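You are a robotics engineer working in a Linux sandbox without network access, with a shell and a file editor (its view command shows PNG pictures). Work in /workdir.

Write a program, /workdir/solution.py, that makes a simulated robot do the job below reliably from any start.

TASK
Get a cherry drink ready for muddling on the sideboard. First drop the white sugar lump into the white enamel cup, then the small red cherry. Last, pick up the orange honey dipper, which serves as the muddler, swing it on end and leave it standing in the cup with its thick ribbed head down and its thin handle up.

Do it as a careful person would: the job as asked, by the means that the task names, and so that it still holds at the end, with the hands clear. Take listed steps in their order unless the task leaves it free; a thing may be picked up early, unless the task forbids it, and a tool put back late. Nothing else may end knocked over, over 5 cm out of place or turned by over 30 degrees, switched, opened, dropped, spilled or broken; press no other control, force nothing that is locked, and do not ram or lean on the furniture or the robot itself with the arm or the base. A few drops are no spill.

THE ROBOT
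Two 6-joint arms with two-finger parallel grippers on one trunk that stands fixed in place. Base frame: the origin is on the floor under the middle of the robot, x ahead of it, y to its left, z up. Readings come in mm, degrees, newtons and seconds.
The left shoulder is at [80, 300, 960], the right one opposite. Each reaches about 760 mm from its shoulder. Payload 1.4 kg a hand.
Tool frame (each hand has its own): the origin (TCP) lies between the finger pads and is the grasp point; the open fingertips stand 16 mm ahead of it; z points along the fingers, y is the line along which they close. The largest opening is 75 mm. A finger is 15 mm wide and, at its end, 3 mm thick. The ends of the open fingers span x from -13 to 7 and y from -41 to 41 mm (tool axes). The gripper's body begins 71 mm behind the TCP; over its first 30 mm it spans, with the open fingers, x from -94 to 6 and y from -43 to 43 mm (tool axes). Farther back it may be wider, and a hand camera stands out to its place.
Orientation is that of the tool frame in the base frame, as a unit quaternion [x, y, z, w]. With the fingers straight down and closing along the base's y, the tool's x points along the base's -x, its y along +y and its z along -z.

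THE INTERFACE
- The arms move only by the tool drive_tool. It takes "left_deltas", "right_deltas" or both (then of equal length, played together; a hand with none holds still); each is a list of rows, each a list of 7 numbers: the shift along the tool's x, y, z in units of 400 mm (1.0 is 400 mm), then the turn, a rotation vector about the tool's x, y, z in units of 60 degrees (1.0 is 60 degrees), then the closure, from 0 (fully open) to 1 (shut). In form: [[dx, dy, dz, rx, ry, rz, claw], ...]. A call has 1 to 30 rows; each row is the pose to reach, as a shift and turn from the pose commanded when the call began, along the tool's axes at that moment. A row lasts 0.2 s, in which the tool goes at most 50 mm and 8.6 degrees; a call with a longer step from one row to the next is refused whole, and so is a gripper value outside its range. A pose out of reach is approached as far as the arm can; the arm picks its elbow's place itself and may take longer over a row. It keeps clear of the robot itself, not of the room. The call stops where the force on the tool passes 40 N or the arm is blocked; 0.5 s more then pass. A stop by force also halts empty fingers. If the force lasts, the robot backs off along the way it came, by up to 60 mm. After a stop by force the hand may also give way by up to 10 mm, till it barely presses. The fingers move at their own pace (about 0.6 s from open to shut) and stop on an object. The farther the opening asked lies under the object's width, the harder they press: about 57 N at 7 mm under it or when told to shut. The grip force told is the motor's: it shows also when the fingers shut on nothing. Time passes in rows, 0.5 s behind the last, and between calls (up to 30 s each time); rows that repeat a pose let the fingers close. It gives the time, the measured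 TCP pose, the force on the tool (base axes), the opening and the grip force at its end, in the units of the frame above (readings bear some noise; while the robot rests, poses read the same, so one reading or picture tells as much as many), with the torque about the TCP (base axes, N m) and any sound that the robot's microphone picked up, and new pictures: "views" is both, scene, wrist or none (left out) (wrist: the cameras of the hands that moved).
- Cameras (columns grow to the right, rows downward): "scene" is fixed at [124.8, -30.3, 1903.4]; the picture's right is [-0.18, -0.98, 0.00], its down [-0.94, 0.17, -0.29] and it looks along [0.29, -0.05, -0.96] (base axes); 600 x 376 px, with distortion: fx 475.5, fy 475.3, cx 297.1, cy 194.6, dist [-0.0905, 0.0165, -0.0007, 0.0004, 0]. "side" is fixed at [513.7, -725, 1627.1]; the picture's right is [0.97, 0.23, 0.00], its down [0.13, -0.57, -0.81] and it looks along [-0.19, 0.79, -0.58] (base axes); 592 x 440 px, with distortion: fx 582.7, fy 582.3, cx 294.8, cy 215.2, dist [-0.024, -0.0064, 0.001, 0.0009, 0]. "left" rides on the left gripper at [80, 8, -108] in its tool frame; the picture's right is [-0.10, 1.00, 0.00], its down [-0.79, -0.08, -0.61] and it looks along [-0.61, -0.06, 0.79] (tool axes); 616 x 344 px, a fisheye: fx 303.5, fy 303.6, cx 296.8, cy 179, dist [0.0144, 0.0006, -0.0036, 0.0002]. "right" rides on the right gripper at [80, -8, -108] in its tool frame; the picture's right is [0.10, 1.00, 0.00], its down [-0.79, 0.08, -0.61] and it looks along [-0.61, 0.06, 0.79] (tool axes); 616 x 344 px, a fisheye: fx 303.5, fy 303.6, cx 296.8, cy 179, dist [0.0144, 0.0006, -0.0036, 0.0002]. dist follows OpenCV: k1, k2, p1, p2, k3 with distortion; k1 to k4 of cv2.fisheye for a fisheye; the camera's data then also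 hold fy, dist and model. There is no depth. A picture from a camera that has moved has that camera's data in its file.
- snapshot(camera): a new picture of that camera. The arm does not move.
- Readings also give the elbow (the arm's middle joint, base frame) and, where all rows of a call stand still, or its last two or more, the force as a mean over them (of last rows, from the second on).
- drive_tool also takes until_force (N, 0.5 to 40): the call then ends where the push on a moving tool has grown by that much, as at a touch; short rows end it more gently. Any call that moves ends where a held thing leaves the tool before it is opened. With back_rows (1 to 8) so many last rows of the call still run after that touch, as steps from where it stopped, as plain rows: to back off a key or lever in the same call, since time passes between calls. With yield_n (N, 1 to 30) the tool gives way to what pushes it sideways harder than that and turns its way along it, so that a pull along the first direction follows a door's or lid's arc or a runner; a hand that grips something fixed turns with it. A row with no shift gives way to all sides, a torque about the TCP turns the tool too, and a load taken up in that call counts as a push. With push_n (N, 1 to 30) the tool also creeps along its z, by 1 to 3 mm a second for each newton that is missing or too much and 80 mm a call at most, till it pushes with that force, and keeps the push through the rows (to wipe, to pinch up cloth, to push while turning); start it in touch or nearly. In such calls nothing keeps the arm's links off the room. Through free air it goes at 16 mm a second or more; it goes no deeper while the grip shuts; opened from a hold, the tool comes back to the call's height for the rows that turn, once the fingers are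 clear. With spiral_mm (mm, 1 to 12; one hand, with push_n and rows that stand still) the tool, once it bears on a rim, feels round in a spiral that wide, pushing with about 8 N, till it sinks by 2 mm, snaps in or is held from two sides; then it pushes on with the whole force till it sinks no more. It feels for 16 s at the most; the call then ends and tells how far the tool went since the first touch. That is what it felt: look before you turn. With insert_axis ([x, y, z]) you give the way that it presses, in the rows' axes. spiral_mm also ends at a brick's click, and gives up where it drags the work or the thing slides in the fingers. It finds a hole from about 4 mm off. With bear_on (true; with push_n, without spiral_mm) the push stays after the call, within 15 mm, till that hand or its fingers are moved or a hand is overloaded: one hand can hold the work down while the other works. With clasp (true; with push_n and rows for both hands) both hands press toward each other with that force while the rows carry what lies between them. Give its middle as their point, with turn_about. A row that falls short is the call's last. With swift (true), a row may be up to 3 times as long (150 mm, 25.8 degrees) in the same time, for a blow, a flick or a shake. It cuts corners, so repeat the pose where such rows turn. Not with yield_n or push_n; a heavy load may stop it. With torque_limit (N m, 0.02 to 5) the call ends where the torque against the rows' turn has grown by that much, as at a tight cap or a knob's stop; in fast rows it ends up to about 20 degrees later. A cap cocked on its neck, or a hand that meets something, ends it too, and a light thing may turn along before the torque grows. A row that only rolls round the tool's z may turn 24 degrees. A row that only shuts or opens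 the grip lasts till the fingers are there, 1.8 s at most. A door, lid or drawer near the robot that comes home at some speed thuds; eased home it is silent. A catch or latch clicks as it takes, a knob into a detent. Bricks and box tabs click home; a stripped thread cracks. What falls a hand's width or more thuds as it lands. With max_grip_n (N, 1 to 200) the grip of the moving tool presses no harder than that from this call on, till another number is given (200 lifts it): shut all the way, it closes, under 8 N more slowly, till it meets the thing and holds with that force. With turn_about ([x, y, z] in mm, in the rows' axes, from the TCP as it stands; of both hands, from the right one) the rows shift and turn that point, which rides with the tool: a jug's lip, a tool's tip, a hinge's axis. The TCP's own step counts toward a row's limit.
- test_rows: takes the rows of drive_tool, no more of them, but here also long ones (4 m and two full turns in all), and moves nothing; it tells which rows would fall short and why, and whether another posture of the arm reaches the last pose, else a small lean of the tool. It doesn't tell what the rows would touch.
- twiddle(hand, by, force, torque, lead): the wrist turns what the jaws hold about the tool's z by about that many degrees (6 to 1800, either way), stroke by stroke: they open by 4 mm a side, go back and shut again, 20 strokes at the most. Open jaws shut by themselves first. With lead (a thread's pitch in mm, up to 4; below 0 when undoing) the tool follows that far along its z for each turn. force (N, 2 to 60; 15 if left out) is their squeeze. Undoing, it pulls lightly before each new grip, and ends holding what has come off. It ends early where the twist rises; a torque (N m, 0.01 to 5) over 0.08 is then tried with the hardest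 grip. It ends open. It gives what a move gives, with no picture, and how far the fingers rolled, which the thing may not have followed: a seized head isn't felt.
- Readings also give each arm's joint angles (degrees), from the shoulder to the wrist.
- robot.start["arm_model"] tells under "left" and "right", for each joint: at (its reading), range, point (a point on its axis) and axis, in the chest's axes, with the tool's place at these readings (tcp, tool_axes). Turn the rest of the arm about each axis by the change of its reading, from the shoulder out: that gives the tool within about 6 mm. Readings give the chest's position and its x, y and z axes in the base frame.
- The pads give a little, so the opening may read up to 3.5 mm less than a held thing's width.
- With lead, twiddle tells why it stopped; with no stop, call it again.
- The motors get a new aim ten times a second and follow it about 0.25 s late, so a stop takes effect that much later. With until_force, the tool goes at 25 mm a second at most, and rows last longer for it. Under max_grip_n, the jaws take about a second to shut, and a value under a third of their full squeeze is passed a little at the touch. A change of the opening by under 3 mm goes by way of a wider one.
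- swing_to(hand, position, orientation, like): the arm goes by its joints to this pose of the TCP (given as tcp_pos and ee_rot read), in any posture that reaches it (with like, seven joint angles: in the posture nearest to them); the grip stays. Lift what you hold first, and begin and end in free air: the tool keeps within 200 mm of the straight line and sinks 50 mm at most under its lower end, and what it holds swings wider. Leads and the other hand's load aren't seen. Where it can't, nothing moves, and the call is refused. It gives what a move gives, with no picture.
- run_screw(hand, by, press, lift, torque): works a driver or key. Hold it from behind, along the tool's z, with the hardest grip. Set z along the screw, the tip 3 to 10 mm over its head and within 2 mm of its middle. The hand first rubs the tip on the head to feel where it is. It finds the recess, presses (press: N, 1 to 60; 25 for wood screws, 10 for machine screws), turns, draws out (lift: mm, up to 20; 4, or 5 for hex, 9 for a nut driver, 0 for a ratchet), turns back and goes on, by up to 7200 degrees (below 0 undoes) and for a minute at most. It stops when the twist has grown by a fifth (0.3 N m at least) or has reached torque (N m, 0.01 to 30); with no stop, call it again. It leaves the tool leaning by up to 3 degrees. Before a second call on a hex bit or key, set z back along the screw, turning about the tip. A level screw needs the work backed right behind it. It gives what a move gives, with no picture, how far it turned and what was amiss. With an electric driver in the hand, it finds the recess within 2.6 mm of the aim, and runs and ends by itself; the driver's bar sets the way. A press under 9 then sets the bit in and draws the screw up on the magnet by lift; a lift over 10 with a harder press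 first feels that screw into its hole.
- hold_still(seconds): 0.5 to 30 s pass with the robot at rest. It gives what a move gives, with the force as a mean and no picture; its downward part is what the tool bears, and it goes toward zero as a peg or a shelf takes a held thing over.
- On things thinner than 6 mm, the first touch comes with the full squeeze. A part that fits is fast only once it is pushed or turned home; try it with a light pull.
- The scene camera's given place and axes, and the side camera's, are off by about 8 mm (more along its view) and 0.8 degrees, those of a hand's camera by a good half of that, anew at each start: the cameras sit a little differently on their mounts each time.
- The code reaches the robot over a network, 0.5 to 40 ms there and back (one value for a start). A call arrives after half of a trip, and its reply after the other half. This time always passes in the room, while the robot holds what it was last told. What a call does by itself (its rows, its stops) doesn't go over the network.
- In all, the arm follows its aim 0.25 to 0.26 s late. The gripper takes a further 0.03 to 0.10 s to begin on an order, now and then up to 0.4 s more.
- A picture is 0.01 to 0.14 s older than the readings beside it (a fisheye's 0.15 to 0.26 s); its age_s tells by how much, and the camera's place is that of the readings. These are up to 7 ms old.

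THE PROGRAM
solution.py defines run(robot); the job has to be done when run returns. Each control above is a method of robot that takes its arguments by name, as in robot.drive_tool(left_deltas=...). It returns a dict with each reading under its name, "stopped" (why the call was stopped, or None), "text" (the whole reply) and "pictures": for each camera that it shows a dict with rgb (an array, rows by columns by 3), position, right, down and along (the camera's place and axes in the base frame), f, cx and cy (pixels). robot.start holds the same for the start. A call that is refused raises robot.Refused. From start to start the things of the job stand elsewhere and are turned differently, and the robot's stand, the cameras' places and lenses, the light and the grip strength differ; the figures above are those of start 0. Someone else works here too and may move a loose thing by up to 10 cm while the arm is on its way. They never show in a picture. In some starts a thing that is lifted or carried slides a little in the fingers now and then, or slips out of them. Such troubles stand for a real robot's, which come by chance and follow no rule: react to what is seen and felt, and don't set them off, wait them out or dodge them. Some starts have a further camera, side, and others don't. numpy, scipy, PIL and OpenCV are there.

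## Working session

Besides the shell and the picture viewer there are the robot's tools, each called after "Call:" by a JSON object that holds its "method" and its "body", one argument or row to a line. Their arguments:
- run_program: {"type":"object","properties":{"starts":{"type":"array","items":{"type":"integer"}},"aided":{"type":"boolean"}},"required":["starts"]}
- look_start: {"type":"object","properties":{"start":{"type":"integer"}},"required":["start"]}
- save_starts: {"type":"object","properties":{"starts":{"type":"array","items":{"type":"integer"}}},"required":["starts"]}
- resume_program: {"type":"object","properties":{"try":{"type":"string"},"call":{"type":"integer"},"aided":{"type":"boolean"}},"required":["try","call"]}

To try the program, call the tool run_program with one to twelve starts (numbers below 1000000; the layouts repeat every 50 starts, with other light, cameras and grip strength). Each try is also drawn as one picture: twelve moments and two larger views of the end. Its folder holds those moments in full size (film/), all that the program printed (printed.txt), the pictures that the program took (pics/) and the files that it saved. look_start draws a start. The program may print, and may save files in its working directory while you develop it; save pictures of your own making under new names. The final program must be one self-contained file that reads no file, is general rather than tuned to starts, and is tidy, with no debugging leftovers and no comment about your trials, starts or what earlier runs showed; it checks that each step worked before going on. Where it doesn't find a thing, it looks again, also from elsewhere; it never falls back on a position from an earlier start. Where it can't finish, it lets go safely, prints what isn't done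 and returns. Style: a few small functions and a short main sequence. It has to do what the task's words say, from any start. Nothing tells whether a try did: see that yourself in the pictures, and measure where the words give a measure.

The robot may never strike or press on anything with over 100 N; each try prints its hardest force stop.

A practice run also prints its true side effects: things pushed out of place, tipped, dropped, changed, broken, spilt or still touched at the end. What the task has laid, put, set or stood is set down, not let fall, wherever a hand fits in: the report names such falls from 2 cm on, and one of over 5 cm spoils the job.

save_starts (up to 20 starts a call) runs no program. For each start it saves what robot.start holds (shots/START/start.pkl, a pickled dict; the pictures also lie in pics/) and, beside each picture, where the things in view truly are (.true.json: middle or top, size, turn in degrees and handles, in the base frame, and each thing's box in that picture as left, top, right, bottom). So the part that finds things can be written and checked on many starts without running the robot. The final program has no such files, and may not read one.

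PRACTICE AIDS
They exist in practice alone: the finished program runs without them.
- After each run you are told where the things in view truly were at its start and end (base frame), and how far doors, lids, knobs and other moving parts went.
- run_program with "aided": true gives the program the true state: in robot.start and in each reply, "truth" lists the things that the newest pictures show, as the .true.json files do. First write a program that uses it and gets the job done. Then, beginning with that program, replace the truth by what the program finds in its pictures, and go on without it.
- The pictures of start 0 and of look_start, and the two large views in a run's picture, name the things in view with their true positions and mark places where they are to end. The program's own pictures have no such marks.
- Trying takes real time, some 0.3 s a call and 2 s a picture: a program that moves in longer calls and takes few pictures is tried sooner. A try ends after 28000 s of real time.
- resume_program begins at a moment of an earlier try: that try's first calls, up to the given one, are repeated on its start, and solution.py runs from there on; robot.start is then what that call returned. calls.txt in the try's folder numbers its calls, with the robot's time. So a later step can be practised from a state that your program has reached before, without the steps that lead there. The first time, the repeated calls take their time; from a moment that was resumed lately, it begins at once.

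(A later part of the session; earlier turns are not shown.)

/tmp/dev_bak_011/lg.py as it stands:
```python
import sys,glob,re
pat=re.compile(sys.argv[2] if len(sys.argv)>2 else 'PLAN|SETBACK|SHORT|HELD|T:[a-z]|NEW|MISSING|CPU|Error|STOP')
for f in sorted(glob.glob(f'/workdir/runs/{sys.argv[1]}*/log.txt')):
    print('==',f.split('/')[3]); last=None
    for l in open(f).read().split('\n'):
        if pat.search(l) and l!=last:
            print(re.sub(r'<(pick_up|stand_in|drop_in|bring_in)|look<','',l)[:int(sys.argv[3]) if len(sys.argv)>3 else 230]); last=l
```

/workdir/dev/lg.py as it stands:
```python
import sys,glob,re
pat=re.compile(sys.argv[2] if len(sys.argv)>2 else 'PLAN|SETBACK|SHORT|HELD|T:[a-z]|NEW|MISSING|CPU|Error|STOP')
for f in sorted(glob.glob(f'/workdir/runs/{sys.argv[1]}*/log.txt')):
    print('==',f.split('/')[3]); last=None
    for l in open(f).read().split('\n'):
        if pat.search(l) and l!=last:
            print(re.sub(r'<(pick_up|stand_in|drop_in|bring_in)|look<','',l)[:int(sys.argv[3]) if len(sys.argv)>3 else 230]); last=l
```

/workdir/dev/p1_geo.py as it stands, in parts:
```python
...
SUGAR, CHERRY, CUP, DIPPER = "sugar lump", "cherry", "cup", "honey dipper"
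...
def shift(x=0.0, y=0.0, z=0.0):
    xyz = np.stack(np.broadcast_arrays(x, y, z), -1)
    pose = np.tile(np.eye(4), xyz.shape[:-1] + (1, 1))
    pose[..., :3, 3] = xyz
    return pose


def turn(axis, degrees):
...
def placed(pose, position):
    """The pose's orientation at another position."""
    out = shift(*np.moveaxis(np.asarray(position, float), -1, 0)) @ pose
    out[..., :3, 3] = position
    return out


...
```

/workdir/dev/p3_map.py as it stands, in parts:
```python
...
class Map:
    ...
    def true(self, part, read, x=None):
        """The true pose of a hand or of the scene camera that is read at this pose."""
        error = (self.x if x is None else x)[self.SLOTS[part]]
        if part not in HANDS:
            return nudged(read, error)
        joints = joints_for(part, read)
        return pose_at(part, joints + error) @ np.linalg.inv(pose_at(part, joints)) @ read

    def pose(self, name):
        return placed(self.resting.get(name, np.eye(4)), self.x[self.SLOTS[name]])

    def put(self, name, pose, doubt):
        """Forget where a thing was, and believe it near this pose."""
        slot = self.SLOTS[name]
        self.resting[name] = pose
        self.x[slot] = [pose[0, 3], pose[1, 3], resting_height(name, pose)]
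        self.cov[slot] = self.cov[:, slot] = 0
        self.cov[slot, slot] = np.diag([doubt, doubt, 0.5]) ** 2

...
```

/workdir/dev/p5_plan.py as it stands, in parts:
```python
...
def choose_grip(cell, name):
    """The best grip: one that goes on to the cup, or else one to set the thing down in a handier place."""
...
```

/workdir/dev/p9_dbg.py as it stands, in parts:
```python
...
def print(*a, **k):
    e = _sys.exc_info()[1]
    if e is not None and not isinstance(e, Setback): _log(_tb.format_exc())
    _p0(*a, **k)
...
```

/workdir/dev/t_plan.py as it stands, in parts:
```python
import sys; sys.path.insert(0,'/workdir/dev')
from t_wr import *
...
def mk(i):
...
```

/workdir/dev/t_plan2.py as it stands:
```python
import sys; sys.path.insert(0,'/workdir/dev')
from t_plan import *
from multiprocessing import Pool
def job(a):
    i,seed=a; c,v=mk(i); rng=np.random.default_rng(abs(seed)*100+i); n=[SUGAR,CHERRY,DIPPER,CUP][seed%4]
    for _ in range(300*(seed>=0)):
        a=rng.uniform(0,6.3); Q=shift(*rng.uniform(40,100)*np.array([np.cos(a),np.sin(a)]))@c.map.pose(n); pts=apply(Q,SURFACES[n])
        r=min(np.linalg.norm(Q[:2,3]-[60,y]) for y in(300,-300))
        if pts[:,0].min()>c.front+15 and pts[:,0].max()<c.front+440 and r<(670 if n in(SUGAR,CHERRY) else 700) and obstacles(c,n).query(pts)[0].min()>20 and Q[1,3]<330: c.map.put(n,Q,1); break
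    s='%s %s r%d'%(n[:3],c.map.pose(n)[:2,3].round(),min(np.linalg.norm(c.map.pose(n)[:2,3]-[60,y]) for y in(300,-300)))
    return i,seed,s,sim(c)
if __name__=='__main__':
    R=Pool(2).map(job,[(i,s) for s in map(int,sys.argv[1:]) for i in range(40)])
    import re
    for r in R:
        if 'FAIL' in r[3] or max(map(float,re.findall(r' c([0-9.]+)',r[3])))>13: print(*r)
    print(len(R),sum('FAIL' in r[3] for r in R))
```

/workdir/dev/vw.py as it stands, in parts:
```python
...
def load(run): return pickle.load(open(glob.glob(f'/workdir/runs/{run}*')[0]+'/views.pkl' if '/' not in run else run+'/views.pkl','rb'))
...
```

```bash
cd /workdir; cat dev/p1_geo.py dev/p2_see.py
```

```text
"""Drop the sugar lump and the cherry into the cup, then stand the honey dipper in it, head down.

Units are mm, degrees and newtons. A pose is a 4x4 matrix in the base frame, and most
functions take whole arrays of poses. The arms and cameras are not quite where they are
read, so a Kalman filter learns their errors along with the places of the things.
"""
from collections import namedtuple
from functools import partial

import cv2
import numpy as np
from scipy.ndimage import binary_erosion, binary_opening, gaussian_filter1d, map_coordinates
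from scipy.optimize import least_squares
from scipy.spatial import cKDTree
from scipy.spatial.transform import Rotation

SUGAR, CHERRY, CUP, DIPPER = "sugar lump", "cherry", "cup", "honey dipper"
HANDS = ("left", "right")
SIDE, OTHER = {"left": 1, "right": -1}, {"left": "right", "right": "left"}
UP = np.array([0.0, 0.0, 1.0])
TABLE, FLOOR, RIM = 890.0, 895.0, 960.0  # heights of the sideboard and of the cup's floor and rim
DEPTH = 450.0  # of the sideboard, from its front edge to the wall
WORK_AREA = np.array([[290.0, -450.0], [900.0, 450.0]])


# ---------------------------------------------------------------- poses and kinematics

def shift(x=0.0, y=0.0, z=0.0):
    xyz = np.stack(np.broadcast_arrays(x, y, z), -1)
    pose = np.tile(np.eye(4), xyz.shape[:-1] + (1, 1))
    pose[..., :3, 3] = xyz
    return pose


def turn(axis, degrees):
    a = np.radians(degrees)
    i, j = {"x": (1, 2), "y": (2, 0), "z": (0, 1)}[axis]
    pose = np.tile(np.eye(4), np.shape(a) + (1, 1))
    pose[..., i, i] = pose[..., j, j] = np.cos(a)
    pose[..., j, i], pose[..., i, j] = np.sin(a), -np.sin(a)
    return pose


def placed(pose, position):
    """The pose's orientation at another position."""
    out = shift(*np.moveaxis(np.asarray(position, float), -1, 0)) @ pose
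    out[..., :3, 3] = position
    return out


def nudged(pose, change):
    """The pose shifted by change[:3] and turned about its origin by the rotation vector change[3:]."""
    out = pose.copy()
    out[:3, :3] = Rotation.from_rotvec(change[3:], degrees=True).as_matrix() @ pose[:3, :3]
    out[:3, 3] += change[:3]
    return out


def difference(start, end):
    """The change that nudges one pose into another."""
    spin = Rotation.from_matrix(end[:3, :3] @ start[:3, :3].T).as_rotvec(degrees=True)
    return np.r_[end[:3, 3] - start[:3, 3], spin]


def apply(pose, points):
    return np.asarray(points, float) @ np.swapaxes(pose[..., :3, :3], -1, -2) + pose[..., None, :3, 3]


def grid(*axes):
    return [a.ravel() for a in np.meshgrid(*axes, indexing="ij")]


def unit(vector):
    return vector / np.linalg.norm(vector, axis=-1, keepdims=True)


def heading(vector):
    return np.degrees(np.arctan2(vector[..., 1], vector[..., 0]))


def wrapped(degrees, period=360):
    return (degrees + period / 2) % period - period / 2


def attitude(yaw, tilt, bank=0.0):
    """A hand facing `yaw`, its fingers swung forward from straight down by `tilt`."""
    return turn("z", yaw) @ turn("x", bank) @ turn("y", 180 - np.asarray(tilt))


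UPPER_ARM, FOREARM, WRIST = 264.0, 252.3, 74.0
WRIST_TO_TCP = shift(44, 0, 166)
JOINT_RANGE = np.array([[-100, -60, 14, -74, -88, -118], [100, 110, 161, 101.7, 88, 118]])


def arm_base(hand):
    return np.array([60.0, 300.0 * SIDE[hand], 960.0])


def home(hand):
    """Where the wrist of an idle arm stays."""
    return np.array([210.0, 290.0 * SIDE[hand], 1215.0])


def pose_at(hand, joints):
    base, shoulder, elbow, pitch, yaw, roll = np.moveaxis(joints, -1, 0)
    return (shift(*arm_base(hand)) @ turn("z", base) @ shift(20) @ turn("y", shoulder) @ shift(z=UPPER_ARM)
            @ turn("y", elbow) @ shift(z=FOREARM) @ turn("y", pitch) @ shift(z=WRIST)
            @ turn("x", yaw) @ turn("z", roll) @ WRIST_TO_TCP)


def joints_for(hand, pose):
    """Joint angles for a pose. Beyond reach, the elbow comes out straight."""
    wrist = shift(*-arm_base(hand)) @ pose @ np.linalg.inv(WRIST_TO_TCP)
    base = heading(wrist[..., :3, 3])
    w = turn("z", -base) @ wrist
    pitch = np.arctan2(w[..., 0, 2], w[..., 2, 2]) % (2 * np.pi)
    out, up = w[..., 0, 3] - 20 - WRIST * np.sin(pitch), w[..., 2, 3] - WRIST * np.cos(pitch)
    elbow = np.arccos(np.clip((out**2 + up**2 - UPPER_ARM**2 - FOREARM**2) / (2 * UPPER_ARM * FOREARM), -1, 1))
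    shoulder = np.arctan2(out, up) - np.arctan2(FOREARM * np.sin(elbow), UPPER_ARM + FOREARM * np.cos(elbow))
    yaw, roll = -np.arcsin(np.clip(w[..., 1, 2], -1, 1)), np.arctan2(w[..., 1, 0], w[..., 1, 1])
    return np.degrees(np.stack([np.radians(base), shoulder, elbow, pitch - shoulder - elbow, yaw, roll], -1))


# ---------------------------------------------------------------- shapes

def rings(*sections):
    """Points on circles round the z axis, each given as (radius, z)."""
    a = np.radians(np.arange(0, 360, 12))
    return np.vstack([np.c_[r * np.cos(a), r * np.sin(a), np.full(len(a), z)] for r, z in sections])


def box(xs, ys, zs):
    return np.stack(grid(xs, ys, zs), -1).astype(float)


def chain(*corners, step=7):
    """Points along the lines from corner to corner."""
    corners = np.array(corners, float)
    return np.vstack([np.linspace(a, b, int(np.linalg.norm(b - a) / step) + 2) for a, b in zip(corners, corners[1:])])


HEAD, HANDLE = 26.0, 74.0  # from the middle of the dipper's head to the head's faces, and to the handle's end
SHAPES = {  # convex parts
    SUGAR: [box([-9, 9], [-13.5, 13.5], [-6, 6])],
    CHERRY: [rings(*[(11.2 * np.cos(a), 10.5 * np.sin(a)) for a in np.linspace(-1.4, 1.4, 13)])],
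    CUP: [rings((32, -35), (39.7, 35))],
    DIPPER: [rings((16.2, -HEAD), (16.2, HEAD)), rings((4.7, HEAD), (4.7, HANDLE))],
}
SURFACES = {
    SUGAR: box([-9, 0, 9], [-13.5, 0, 13.5], [-6, 6]),
    CHERRY: SHAPES[CHERRY][0][::7],
    CUP: rings(*np.linspace((31, -35), (38.5, 35), 11)),
    DIPPER: np.vstack([rings(*np.linspace((16, -HEAD), (16, HEAD), 7))[::2], chain((0, 0, -HEAD), (0, 0, HANDLE))]),
}
POSTURES = {  # the ways a thing can rest on the sideboard
    SUGAR: [turn("z", a) @ lie for lie in (np.eye(4), turn("y", 90), turn("x", 90)) for a in range(0, 180, 15)],
    CHERRY: [np.eye(4)],
    CUP: [np.eye(4)],
    DIPPER: [turn("z", a) @ turn("y", 90) for a in range(0, 360, 10)] + [np.eye(4)],
}
ABOVE_CUP = rings((45, 50), (55, 85))  # where the handle of the dipper shows, in the cup's frame
CELLS = np.stack(np.meshgrid(*[np.arange(*span, 7) for span in WORK_AREA.T], TABLE + 15, indexing="ij"), -1)[:, :, 0]


def resting_height(name, pose):
    return TABLE - np.min(SHAPES[name][0] @ pose[2, :3])


def on_end(name, pose):
    return name == DIPPER and pose[2, 2] > 0.7


def finger(side, opening):
    """Points along the edges of one finger, in the tool frame."""
    pad = chain((6, 0, -68), (6, 0, 16), (-5, 0, 16), (-58, 0, -36), (-97, 0, -52), (-97, 0, -68))
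    back = chain((6, 26, -68), (6, 26, -55), (6, 7, -3), (6, 3, 16), (-5, 3, 16), (-58, 12, -40), (-97, 20, -55))
    ribs = chain((6, 7, -3), (-24, 5, -3), (6, 13, -20), (-42, 9, -20), (6, 19, -36), (-58, 12, -40), (6, 26, -55), step=10)
    return (np.vstack([pad, back, ribs]) + [0, opening / 2, 0]) * [1, side, 1]


PALM = box(np.linspace(-94, 6, 7), np.linspace(-45, 45, 7), [-69, -100])
CAMERA_MOUNT = {hand: np.array([80.0, 8.0 * SIDE[hand], -108.0]) for hand in HANDS}
FINGERTIP = np.array([5.5, 1.7, 15.5])  # the corner that a hand's camera sees outermost, from the pad's plane


def hand_parts(hand, opening):
    """Points on the fingers, the palm, the camera and the wrist of a hand, in the tool frame."""
    camera = apply(shift(*CAMERA_MOUNT[hand]) @ turn("y", -37.5), box([-12, 12], [-13, 13], [-24, 0]))
    camera = np.vstack([camera, chain(camera.mean(0), (-15, 0, -120), step=12)])
    wrist = rings((40, -120), (50, -170), (60, -240))[::3] + [-44, 0, 0]
    return [finger(1, opening), finger(-1, opening), PALM, camera, wrist]


def links(hand, pose):
    """The corners of boxes round the upper arm, the forearm and the wrist's link."""
    base, *bends = joints_for(hand, pose)[:4]
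    ends = [shift(*arm_base(hand)) @ turn("z", base) @ shift(20)]
    for bend, length in zip(bends, (UPPER_ARM, FOREARM, WRIST)):
        ends.append(ends[-1] @ turn("y", bend) @ shift(z=length))
    return [apply(np.array(pair), box(*[[-42, 42]] * 3)).reshape(-1, 3) for pair in zip(ends, ends[1:])]

# ---------------------------------------------------------------- pictures

Sighting = namedtuple("Sighting", "pose support")
LEAST_SUPPORT = {SUGAR: 0.7, CUP: 0.6, CHERRY: 0.4, DIPPER: 0.5}  # the share of a silhouette that must lie on edges
HUES = {  # the ranges of a thing's redness and yellowness, as logarithms of colour ratios
    SUGAR: [(-1, 0.4), (-1, 0.22)],
    CUP: [(-1, 0.5), (-1, 0.22)],
    CHERRY: [(1.1, 4), (-3, -0.38)],
    DIPPER: [(0.35, 1.2), (0.25, 3)],
}


class View:
    """A picture, with the pose its camera truly had and a mask of what is hidden in it."""

    def __init__(self, picture, pose):
        self.pose, self.fisheye = pose, picture["model"] == "fisheye"
        self.matrix = np.array([[picture["f"], 0, picture["cx"]], [0, picture["fy"], picture["cy"]], [0, 0, 1.0]])
        self.dist = np.array(picture["dist"], float)
        self.rgb = picture["rgb"].astype(np.float32)
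        self.hidden = np.zeros(self.rgb.shape[:2], np.uint8)
        r, g, b = cv2.split(np.log(cv2.GaussianBlur(self.rgb, (0, 0), 0.7) + 4))
        self.wood = (r - g > 0.36) & (r > 3.3)
        pale, red, yellow = 1.4 * g - r, r + b - 2 * g, 1.6 * g - b - 0.6 * r
        self.light, self.hues, self.yellow = g, (r - g, yellow), yellow - np.median(yellow)
        self.likeness = {SUGAR: pale, CUP: pale, CHERRY: red, DIPPER: (r + g) / 2 - b if self.fisheye else 0.3 * g - red}

    def range_to(self, pose):
        return np.linalg.norm(pose[:3, 3] - self.pose[:3, 3])

    def pixels(self, points):
        local = apply(np.linalg.inv(self.pose), points)
        local[..., 2] = np.maximum(local[..., 2], 0.4 * np.hypot(local[..., 0], local[..., 1]) + 1e-6)
        lens = cv2.fisheye if self.fisheye else cv2
        uv = lens.projectPoints(local.reshape(-1, 1, 3), np.zeros(3), np.zeros(3), self.matrix, self.dist)[0]
        return uv.reshape(local.shape[:-1] + (2,))

    def rays(self, uv):
        lens = cv2.fisheye if self.fisheye else cv2
        flat = lens.undistortPoints(np.reshape(uv, (-1, 1, 2)).astype(float), self.matrix, self.dist)[:, 0]
        return unit(np.c_[flat, np.ones(len(flat))] @ self.pose[:3, :3].T)

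    def at_height(self, uv, z):
        rays = self.rays(uv)
        return self.pose[:3, 3] + rays * (z - self.pose[2, 3]) / np.minimum(rays[:, 2:], -1e-6)

    def hide(self, points):
        ahead = points[(points - self.pose[:3, 3]) @ self.pose[:3, 2] > 0]
        if len(ahead):
            hull = cv2.convexHull(self.pixels(ahead).round().astype(np.int32))
            cv2.fillConvexPoly(self.hidden, hull, 1)
            cv2.polylines(self.hidden, [hull], True, 1, 5)

    def hide_thing(self, name, pose):
        for part in SHAPES[name]:
            self.hide(apply(pose, part))

    def fall(self, name, inner, outer):
        """How much a thing's colour falls off from the inner points to the outer ones."""
        fall = sample(self.likeness[name], inner) - sample(self.likeness[name], outer)
        if name == CUP and self.fisheye:  # it may be lighter or darker than the wall behind it
            (light, red), (wall, tint) = ([sample(a, uv) for a in (self.light, self.hues[0])] for uv in (inner, outer))
            step = (abs(light - wall) + 2 * abs(red - tint)) * (np.maximum(red, tint) < 0.36)
            fall = np.maximum(fall, np.minimum(step, 0.3))
        return np.clip(fall, -0.6, 0.6)

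    def shows(self, uv):
        return sample(1 - self.hidden, uv, 0) > 0


def sample(image, uv, order=1):
    return map_coordinates(image, [uv[..., 1], uv[..., 0]], order=order, mode="nearest" if order else "constant")


def outline(view, name, pose):
    """Points on a thing's silhouette: in its own frame, in the picture, and their outward normals."""
    parts = [view.pixels(apply(pose, part)).astype(np.float32) for part in SHAPES[name]]
    hulls = [cv2.convexHull(uv, returnPoints=False)[:, 0] for uv in parts]
    rows = []
    for part, uv, hull in zip(SHAPES[name], parts, hulls):
        loop = np.r_[hull, hull[0]]
        sides = np.diff(uv[loop], axis=0)
        along = np.r_[0, np.cumsum(np.linalg.norm(sides, axis=1) + 1e-6)]
        stops = np.linspace(0, along[-1], int(np.clip(along[-1] / 2.5, 20, 70)), endpoint=False)
        points = np.stack([np.interp(stops, along, column) for column in part[loop].T], -1)
        sides = (sides / np.diff(along)[:, None])[np.searchsorted(along, stops, "right") - 1]
        others = [u[h] for u, h in zip(parts, hulls) if u is not uv]
        for point, pixel, side in zip(points, view.pixels(apply(pose, points)), sides):
            if not rows or all(cv2.pointPolygonTest(other, tuple(pixel), True) < -1 for other in others):
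                rows.append([*point, *pixel, side[1], -side[0]])
    return np.split(np.array(rows), [3, 5], axis=1)


def visible(view, name, pose):
    """The share of a thing's silhouette that the picture shows."""
    return view.shows(outline(view, name, pose)[1]).mean()


def slide(view, name, pose, radius):
    """Slide a silhouette over the picture to where it stands out most; gives that contrast and pose."""
    _, uv, normals = outline(view, name, pose)
    steps = np.linspace(-radius, radius, 2 * int(np.clip(radius / 2, 3, 20)) + 1)
    shifts = np.stack(grid(steps, steps), -1)
    spots, across = uv + shifts[:, None], normals * np.clip(np.ptp(uv, axis=0).max() / 20, 1.5, 4)
    contrast = (view.fall(name, spots - across, spots + across) * view.shows(spots)).mean(1)
    ray = view.rays(view.pixels([pose[:3, 3]]) + shifts[contrast.argmax()])[0]
    return contrast.max(), placed(pose, view.pose[:3, 3] + ray * view.range_to(pose))


def edges(view, name, uv, normals, reach):
    """The thing's edge along each normal, and whether there is one."""
    offsets = np.arange(-reach - 2.5, reach + 2.6, 0.5)
    lines = uv[:, None] + offsets[:, None] * normals[:, None]
    colours = np.stack([sample(channel, lines) for channel in cv2.split(view.rgb)], -1)
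    slope = np.linalg.norm(gaussian_filter1d(colours, 1.6, axis=1, order=1), axis=2)[:, 4:-4]
    fall = np.maximum(view.fall(name, lines[:, :-8], lines[:, 8:]), 0)
    best = (np.sqrt(slope) * fall).argmax(1)
    weights = slope * (abs(np.arange(slope.shape[1]) - best[:, None]) <= 3)
    weights = np.maximum(weights - weights.max(1, keepdims=True) / 2, 1e-9)
    found = uv + normals * (weights @ offsets[4:-4] / weights.sum(1))[:, None]
    return found, (fall[np.arange(len(uv)), best] > 0.15) & view.shows(found + 2 * normals)


def align(view, name, pose, freedom):
    """Fit a silhouette to the edges. Each row of `freedom` is a likely change of the pose."""
    x = np.zeros(len(freedom))
    for reach in (6, 3, 2):
        points, uv, normals = outline(view, name, nudged(pose, x @ freedom))
        found, good = edges(view, name, uv, normals, reach)
        if good.sum() < 10:
            return Sighting(pose, 0.0)

        def misfit(x):
            moved = view.pixels(apply(nudged(pose, x @ freedom), points[good]))
            return np.r_[np.arcsinh(((moved - found[good]) * normals[good]).sum(1)), x]

        fit = least_squares(misfit, x, max_nfev=12)
        x = fit.x
    close = abs(fit.fun[:good.sum()]) < 1.25
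    return Sighting(nudged(pose, x @ freedom), close.sum() / max(view.shows(uv).sum(), len(uv) / 2))


def match(view, name, pose, radius):
    """The best fit of a thing that rests on the sideboard near this pose, in doubt turned as it is."""
    contrast, pose = slide(view, name, pose, radius)
    loose = 0.02 * view.range_to(pose)
    freedom = np.diag([loose, loose, loose, 0, 0, 10.0 * (len(POSTURES[name]) > 1)])
    freedom = freedom[freedom.any(1)]
    tries = [slide(view, name, placed(posture, pose[:3, 3]), 5) for posture in POSTURES[name]]
    gains = [gain - 0.01 * max(resting_height(name, other) - resting_height(name, pose), 0) for gain, other in tries]
    fits = [align(view, name, pose, freedom)]
    if max(gains) > contrast + 0.03:
        fits.append(align(view, name, tries[np.argmax(gains)][1], freedom))
    return fits[-1] if fits[-1].support > max(fits[0].support, 0.5) else fits[0]


def yellow_within(view, parts):
    """How much yellower than the picture the pixels are that these convex parts cover."""
    mask = np.zeros_like(view.hidden)
    for part in parts:
        cv2.fillConvexPoly(mask, cv2.convexHull(np.int32(16 * view.pixels(part))), 1, shift=4)
    return view.yellow[mask > view.hidden]


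def slipped(held, swing, x=0.0, z=0.0):
    """The dipper's pose in a hand after it has swung about the gripped end of its handle, and slid."""
    pivot = shift(*apply(held, [[0, 0, HANDLE_END.along]])[0])
    return shift(x, 0, z) @ pivot @ turn("y", swing) @ np.linalg.inv(pivot) @ held


def match_held(views, tool, held):
    """The dipper's pose in a hand that best covers what is yellow in the pictures."""
    def score(change):
        parts = [apply(tool @ slipped(held, *change), part * [0.94, 0.94, 1]) for part in SHAPES[DIPPER]]
        covers = [yellow_within(view, parts) for view in views]
        likely = 1 - np.sum(np.square(change / [160, 45, 45]))
        return likely * np.prod([4 + max(cover.sum(), 0) / np.sqrt(len(cover) + 50) for cover in covers])

    best = max(box(range(-90, 91, 6), [-7, 0, 7], [-7, 0, 7]), key=score)
    for step in (4, 3, 2, 1, 1):
        best = max(best + box(*[[-step, 0, step]] * 3), key=score)
    return slipped(held, *best)


def blobs(view, name):
    """Places on the sideboard where a patch has about the colour and size of the thing."""
    likeness, posture = view.likeness[name], POSTURES[name][0]
    plain = np.median(likeness[view.wood]) if view.wood.any() else 0.0
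    places = []
    for level in (0.35, 0.55, 0.8):
        mask = (likeness > plain + level) & (view.hidden == 0)
        _, _, stats, centres = cv2.connectedComponentsWithStats(mask.astype(np.uint8))
        for area, place in zip(stats[1:, 4], view.at_height(centres, resting_height(name, posture))[1:]):
            if area < 8 or (place[:2] < WORK_AREA[0]).any() or (place[:2] > WORK_AREA[1]).any():
                continue
            shape = view.pixels(apply(placed(posture, place), SHAPES[name][0])).astype(np.float32)
            new = all(np.linalg.norm(place - other) > 8 for other in places)
            if new and 0.3 < area / (cv2.contourArea(cv2.convexHull(shape)) + 1) < 2.2:
                places.append(place)
    return places


def wood_around(view, name, pose):
    """The share of a ring round a thing that the picture shows as wood."""
    _, uv, normals = outline(view, name, pose)
    ring = uv + normals * np.clip(np.ptp(uv, axis=0).max() / 4, 4, 12)
    return np.mean(sample(np.uint8(view.wood > view.hidden), ring, 0))


def core(view, name, pose):
    """Pixels well inside a thing's silhouette, as far as the picture shows them."""
    uv = view.pixels(apply(pose, SURFACES[name] * (0.85 if name == CUP else 0.55)))
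    return uv[view.shows(uv)]


def has_colour(view, name, pose):
    hues = [sample(hue, core(view, name, pose)) for hue in view.hues]
    return all(len(hue) and low < np.median(hue) < high for hue, (low, high) in zip(hues, HUES[name]))


def is_bare(view, name, pose):
    """Whether the picture shows wood where a thing should be."""
    wood = sample(np.uint8(view.wood), core(view, name, pose), 0)
    return len(wood) > 0.4 * len(SURFACES[name]) and wood.mean() > 0.8 and not has_colour(view, name, pose)


def detect(view, name, front):
    """Search all of the sideboard, from its front edge on, for a thing."""
    best, least = None, 0.62 if name in (SUGAR, CUP) else 0.45
    for place in blobs(view, name):
        pose = placed(POSTURES[name][0], place)
        if place[0] > front - 30 and wood_around(view, name, pose) > 0.3:
            seen = match(view, name, pose, 5)
            score = seen.support * wood_around(view, name, seen.pose)
            if score > least and has_colour(view, name, seen.pose):
                best, least = seen, score
    return best


def pale_and_bare(view):
    """Which cells of the work area the picture shows as something pale, and which as bare wood all round."""
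    uv = view.pixels(CELLS)
    wood, shown = sample(view.wood.astype(np.uint8), uv, 0) > 0, view.shows(uv)
    pale = sample(view.rgb[..., 1], uv) > 1.6 * np.median(view.rgb[..., 1][view.wood])
    return pale & shown & ~wood, binary_erosion(wood & shown, np.ones((3, 3)))


def front_edge(view):
    """How far ahead the sideboard begins, told from where its dark top meets the pale wall."""
    xs = np.arange(680, 960, 4)
    uv = view.pixels(box(xs, range(-300, 301, 20), [TABLE])).reshape(len(xs), -1, 2)
    shade, shown = np.log(sample(view.rgb[..., 1], uv) + 4), view.shows(uv)
    return xs[2 + ((shade[4:] - shade[:-4]) * shown[4:] * shown[:-4]).mean(1).argmax()] - DEPTH


def cherry_side(view, cup):
    """The way from the cup's axis to the cherry in it. If it does not show, it lies behind the near wall."""
    spots = apply(cup, rings(*[(radius, -20) for radius in (5, 12, 19, 26)]))
    red = sample(view.likeness[CHERRY], view.pixels(spots)) > 0.6
    return unit(((spots[red].mean(0) if red.any() else view.pose[:3, 3]) - cup[:3, 3])[:2] + 1e-6)


def fingertip_offset(view, tips):
    """How far the camera must be shifted for these fingertips to lie where the picture has them."""
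    green, seen = view.rgb[..., 1], []
    for u, v in view.pixels(tips):
        window = cv2.getRectSubPix(green, (81, 71), (u, v))
        window = cv2.resize(window, None, fx=4, fy=4, interpolation=cv2.INTER_CUBIC)
        dark, light = np.percentile(window, [3, 70])
        _, labels, stats, _ = cv2.connectedComponentsWithStats((window < (dark + light) / 2).astype(np.uint8))
        if light < 2 * dark or len(stats) < 2:
            return None
        rows, columns = np.nonzero(labels == 1 + stats[1:, 4].argmax())
        seen.append([u - 40.4 + columns[rows < rows.min() + 6].mean() / 4, v - 35.5 + rows.min() / 4])
    fit = least_squares(lambda offset: (view.pixels(tips - offset) - seen).ravel(), np.zeros(3))
    return fit.x if abs(fit.fun).max() < 3 and np.linalg.norm(fit.x) < 25 else None
```

```bash
cd /workdir; sed -i 's/obstacles(c,n).query(pts)\[0\].min()>20/obstacles(c,n)(pts).min()>=20/' dev/t_plan2.py; time python3 dev/t_plan2.py -1 2>&1 | tail -20
```

```text
9 -1 cup [ 581. -116.] r552 l c2.4 t20 b0 e82 | r c2.6 t48 b0 e40 | FAIL no hand can get at the honey dipper |
40 1
real	0m47.932s
user	1m21.413s
sys	0m8.416s
```

```bash
cd /workdir; time python3 dev/t_plan2.py 0 1 2 3 2>&1 | tail -30
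```

```text
9 0 sug [489. 194.] r441 l c2.2 t16 b0 e60 | r c2.6 t48 b0 e40 | FAIL no hand can get at the honey dipper |
9 1 che [486.  61.] r488 l c2.4 t20 b0 e82 | r c2.2 t32 b0 e46 | FAIL no hand can get at the honey dipper |
16 2 hon [ 734. -214.] r679 l c1.5 t20 b0 e74 | l c2.3 t40 b0 e58 | FAIL no hand can get at the honey dipper |
21 3 cup [554.   7.] r574 FAIL no hand can get at the sugar lump | l c2.3 t36 b0 e38 | r*0 c8.2 t16 b5 e66 ->(460,-89) r c0.8 t-12 b10 e54 |
160 4
real	2m32.949s
user	4m20.600s
sys	0m29.361s
```

Call:
{"method": "look_start", "body": {
  "start": 9
}}

```text
time_s: 0.0
left_tcp_pos: [305.6, 299.8, 884.6]
left_ee_rot: [0.004, 1.0, 0.002, 0.0]
left_ft_force: [0.2, 0.4, -0.4]
left_ft_torque: [-0.03, 0.0, 0.04]
left_gripper_width: 75.2
left_grasp_force: 0.1
left_joint angles: [0.3, 8.0, 0.0, 118.3, 53.7, 90.2, -0.2]
left_elbow: [117.9, 300.6, 1219.6]
right_tcp_pos: [306.9, -299.9, 884.5]
right_ee_rot: [0.0, 1.0, 0.004, 0.003]
right_ft_force: [-0.5, 0.1, 0.5]
right_ft_torque: [-0.02, 0.0, -0.01]
right_gripper_width: 74.9
right_grasp_force: 0.1
right_joint angles: [-0.2, 7.9, 0.0, 118.3, 53.5, 89.5, -0.3]
right_elbow: [116.8, -300.3, 1223.2]
chest position: [0.0, 0.1, 960.0]
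chest axes: [[1.0, 0.0, 0.0], [0.0, 1.0, 0.0], [0.0, 0.0, 1.0]]
pictures: runs/015_start9/pics/000_scene.png, runs/015_start9/pics/000_right.png, runs/015_start9/pics/000_left.png, runs/015_start9/pics/000_side.png
```

View /workdir/runs/015_start9/pics/000_scene.png

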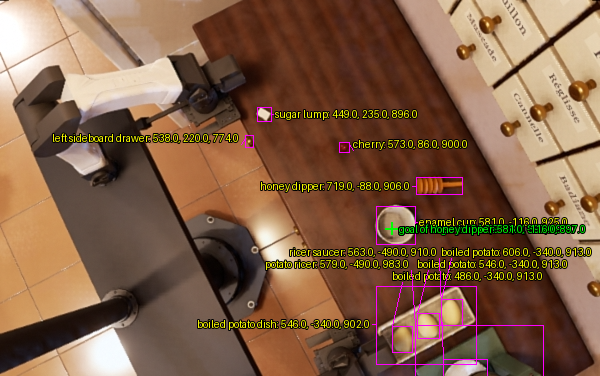

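```bash
cd /workdir; ls runs; python3 dev/lg.py 013_start9 'choose|plan|grip|SETBACK' 220 | head -30; python3 - <<E
import json
for t in json.load(open('shots/9/pics/000_scene.true.json'))['things']: print({k:v for k,v in t.items() if k!='box'})
E
```

```text
003_start0
004_start10
004_start2
004_start27
004_start5
005_start10
006_start0
007_start3
008_start3
008_start4
009_start11
009_start3
010_start11
010_start3
011_start0
011_start1
011_start2
011_start4
011_start5
011_start6
011_start7
011_start8
012_start7
013_start0
013_start1
013_start2
013_start5
013_start6
013_start7
013_start8
013_start9
014_start12
014_start13
014_start14
014_start15
014_start16
014_start17
014_start18
014_start19
015_start9
m0
m1
m11
m19
m2
m3
m4
m5
m6
m9
== 013_start9
#59 t61 set_opening l n1 at (449 237 908) err (-1.1 0.1 -1.6 0.2 0.1 -0.1) lead (-0 1 -3) el82 low 0.8 F (-1 1 1) w 26.7 8.9 {'max_grip_n': 14} 
#120 t122 set_opening r n1 at (567 79 909) err (0.6 0.4 -0.0 0.1 -0.2 -0.1) lead (3 -0 -4) el39 low 3.6 F (-4 -3 -1) w 21.6 14.3 {'max_grip_n': 12} 
SETBACK the honey dipper is not where it was
#182 t183 set_opening r n1 at (684 -77 922) err (5.7 -2.8 2.3 0.3 -1.2 -0.4) lead (-11 -7 -40) el30 low 15.2 F (-2 0 5) w 27.8 20.9 {'max_grip_n': 25} 
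#222 t223 set_opening l n1 at (438 75 908) err (-0.7 0.9 -2.1 0.2 0.3 0.0) lead (-0 0 -4) el74 low 0.7 F (-2 1 0) w 9.4 36.6 {'max_grip_n': 40} 
#230 view63 right set_down T: | HELD was ang 156.1 grip(-4 0 6) foot(-109 148 987) | HELD fit ang 163.1 grip(-10 0 5) foot(-103 160 984) side(0.9 0.4) | Scup e0.3 s1.00 | Lcup e6.5 s0.96 | Rcup e1.0 s0.97
SETBACK the honey dipper is not where it was
#304 t313 set_opening r n1 at (440 -38 973) err (0.6 1.1 -0.3 0.5 -0.0 0.2) lead (0 -2 -5) el102 low 20.0 F (-3 -4 0) w 9.2 36.5 {'max_grip_n': 40} 
#312 view87 left check_cup<sight_cup T: | HELD was ang 18.0 grip(-5 -0 3) foot(-119 30 1011) | HELD fit ang 22.0 grip(-4 -0 1) foot(-116 31 1009) | Rcup e3.8 s0.90 | Lcup e3.2 s1.00
#321 view89 left check_cup T: | HELD was ang 22.0 grip(-4 -0 1) foot(0 0 974) | HELD fit ang 26.0 grip(-8 -0 1) foot(7 -4 978) | Lcup e0.6 s0.88
{'name': 'sugar lump', 'centre': [449.0, 235.0, 896.0], 'size': [18.0, 27.0, 12.0], 'yaw': -150.0, 'tilt': 0, 'foot_top_z': [890.0, 902.0]}
{'name': 'enamel cup', 'centre': [581.0, -116.0, 925.0], 'size': [80.0, 78.0, 70.0], 'yaw': 113.0, 'tilt': 0, 'foot_top_z': [890.0, 960.0]}
{'name': 'cherry', 'centre': [573.0, 86.0, 900.0], 'size': [23.0, 23.0, 21.0], 'yaw': 37.0, 'tilt': 14, 'foot_top_z': [886.0, 914.0]}
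{'name': 'honey dipper', 'centre': [719.0, -88.0, 906.0], 'size': [100.0, 28.0, 33.0], 'yaw': -25.0, 'tilt': 0, 'foot_top_z': [890.0, 923.0]}
{'name': 'boiled potato', 'centre': [486.0, -340.0, 913.0], 'size': [56.0, 44.0, 36.0], 'yaw': 72.0, 'tilt': 0, 'foot_top_z': [895.0, 931.0]}
{'name': 'boiled potato dish', 'centre': [546.0, -340.0, 902.0], 'size': [85.0, 200.0, 25.0], 'yaw': -90.0, 'tilt': 0, 'foot_top_z': [890.0, 915.0]}
{'name': 'boiled potato', 'centre': [546.0, -340.0, 913.0], 'size': [56.0, 44.0, 36.0], 'yaw': 99.0, 'tilt': 0, 'foot_top_z': [895.0, 931.0]}
{'name': 'right sideboard drawer', 'centre': [538.0, -320.0, 774.0], 'handles': [[392.0, -320.0, 790.0]], 'moves': 'slides', 'axis': [-1.0, 0.0, 0.0], 'now': 0.0, 'shut_open': [0.0, 256.0]}
{'name': 'left sideboard drawer', 'centre': [538.0, 220.0, 774.0], 'handles': [[392.0, 220.0, 790.0]], 'moves': 'slides', 'axis': [-1.0, 0.0, 0.0], 'now': 0.0, 'shut_open': [0.0, 256.0]}
{'name': 'boiled potato', 'centre': [606.0, -340.0, 913.0], 'size': [56.0, 44.0, 36.0], 'yaw': 81.0, 'tilt': 0, 'foot_top_z': [895.0, 931.0]}
{'name': 'ricer saucer', 'centre': [563.0, -490.0, 910.0], 'size': [104.0, 101.0, 16.0], 'yaw': -90.0, 'tilt': 0, 'foot_top_z': [902.0, 918.0]}
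{'name': 'potato ricer', 'centre': [579.0, -490.0, 983.0], 'size': [150.0, 195.0, 187.0], 'yaw': -90.0, 'tilt': 0, 'foot_top_z': [890.0, 1077.0]}
```

```bash
cd /workdir; cat > dev/t_way.py <<'E'
import sys; sys.path.insert(0,'/workdir/dev')
from t_plan import *
def trial(i,n,put=None,gone=()):
    c,v=mk(i)
    if put: c.map.put(put[0],placed(c.map.pose(put[0]),[*put[1],0]),1)
    for g in gone: del c.map.resting[g]
    cup=c.map.pose(CUP)
    for r in (30,40,80):
        out=[]
        for a in range(0,360,45):
            c.map.put(CUP,turn('z',0)@shift(r*np.cos(np.radians(a)),r*np.sin(np.radians(a)))@cup,1)
            try: g=choose_grip(c,n); out.append('%s%.0f'%(g.hand[0],g.cost))
            except Setback: out.append('-')
        print(i,r,out,flush=True)
t=time.time()
trial(9,DIPPER,gone=(SUGAR,CHERRY)); print(time.time()-t)
trial(21,SUGAR,(CUP,(554,7)))
E
python3 dev/t_way.py; python3 - <<E
import json
for i in (16,21):
  for t in json.load(open(f'shots/{i}/pics/000_scene.true.json'))['things']: 
    if 'drawer' not in t['name']: print(i,t['name'],t['centre'],t['yaw'])
E
```

```text
9 30 ['-', '-', '-', '-', 'r23', 'r17', 'r16', '-']
9 40 ['-', '-', 'r18', '-', 'r17', 'r12', 'r15', '-']
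9 80 ['-', '-', 'r15', 'r13', 'r11', 'r11', 'r11', 'r12']
15.028120756149292
21 30 ['-', '-', 'r12', 'r7', 'r9', 'l6', '-', '-']
21 40 ['-', '-', 'r8', 'r5', 'r7', 'l2', 'l6', '-']
21 80 ['-', 'r10', 'r3', 'r2', 'l2', 'l2', 'l3', 'l10']
16 sugar lump [461.0, 152.0, 896.0] -125.0
16 enamel cup [454.0, -18.0, 925.0] -79.0
16 cherry [531.0, 34.0, 900.0] 99.0
16 honey dipper [663.0, -151.0, 906.0] 82.0
16 boiled potato [486.0, -390.0, 913.0] 72.0
16 boiled potato dish [546.0, -390.0, 902.0] -90.0
16 boiled potato [546.0, -390.0, 913.0] 99.0
16 boiled potato [606.0, -390.0, 913.0] 81.0
16 ricer saucer [563.0, -540.0, 910.0] -90.0
16 potato ricer [579.0, -540.0, 983.0] -90.0
21 sugar lump [630.0, 8.0, 896.0] 35.0
21 enamel cup [464.0, -36.0, 925.0] -160.0
21 cherry [645.0, 227.0, 900.0] 63.0
21 honey dipper [491.0, -249.0, 906.0] -72.0
21 boiled potato [486.0, -390.0, 913.0] 72.0
21 boiled potato dish [546.0, -390.0, 902.0] -90.0
21 boiled potato [546.0, -390.0, 913.0] 99.0
21 boiled potato [606.0, -390.0, 913.0] 81.0
21 ricer saucer [563.0, -540.0, 910.0] -90.0
21 potato ricer [579.0, -540.0, 983.0] -90.0
```

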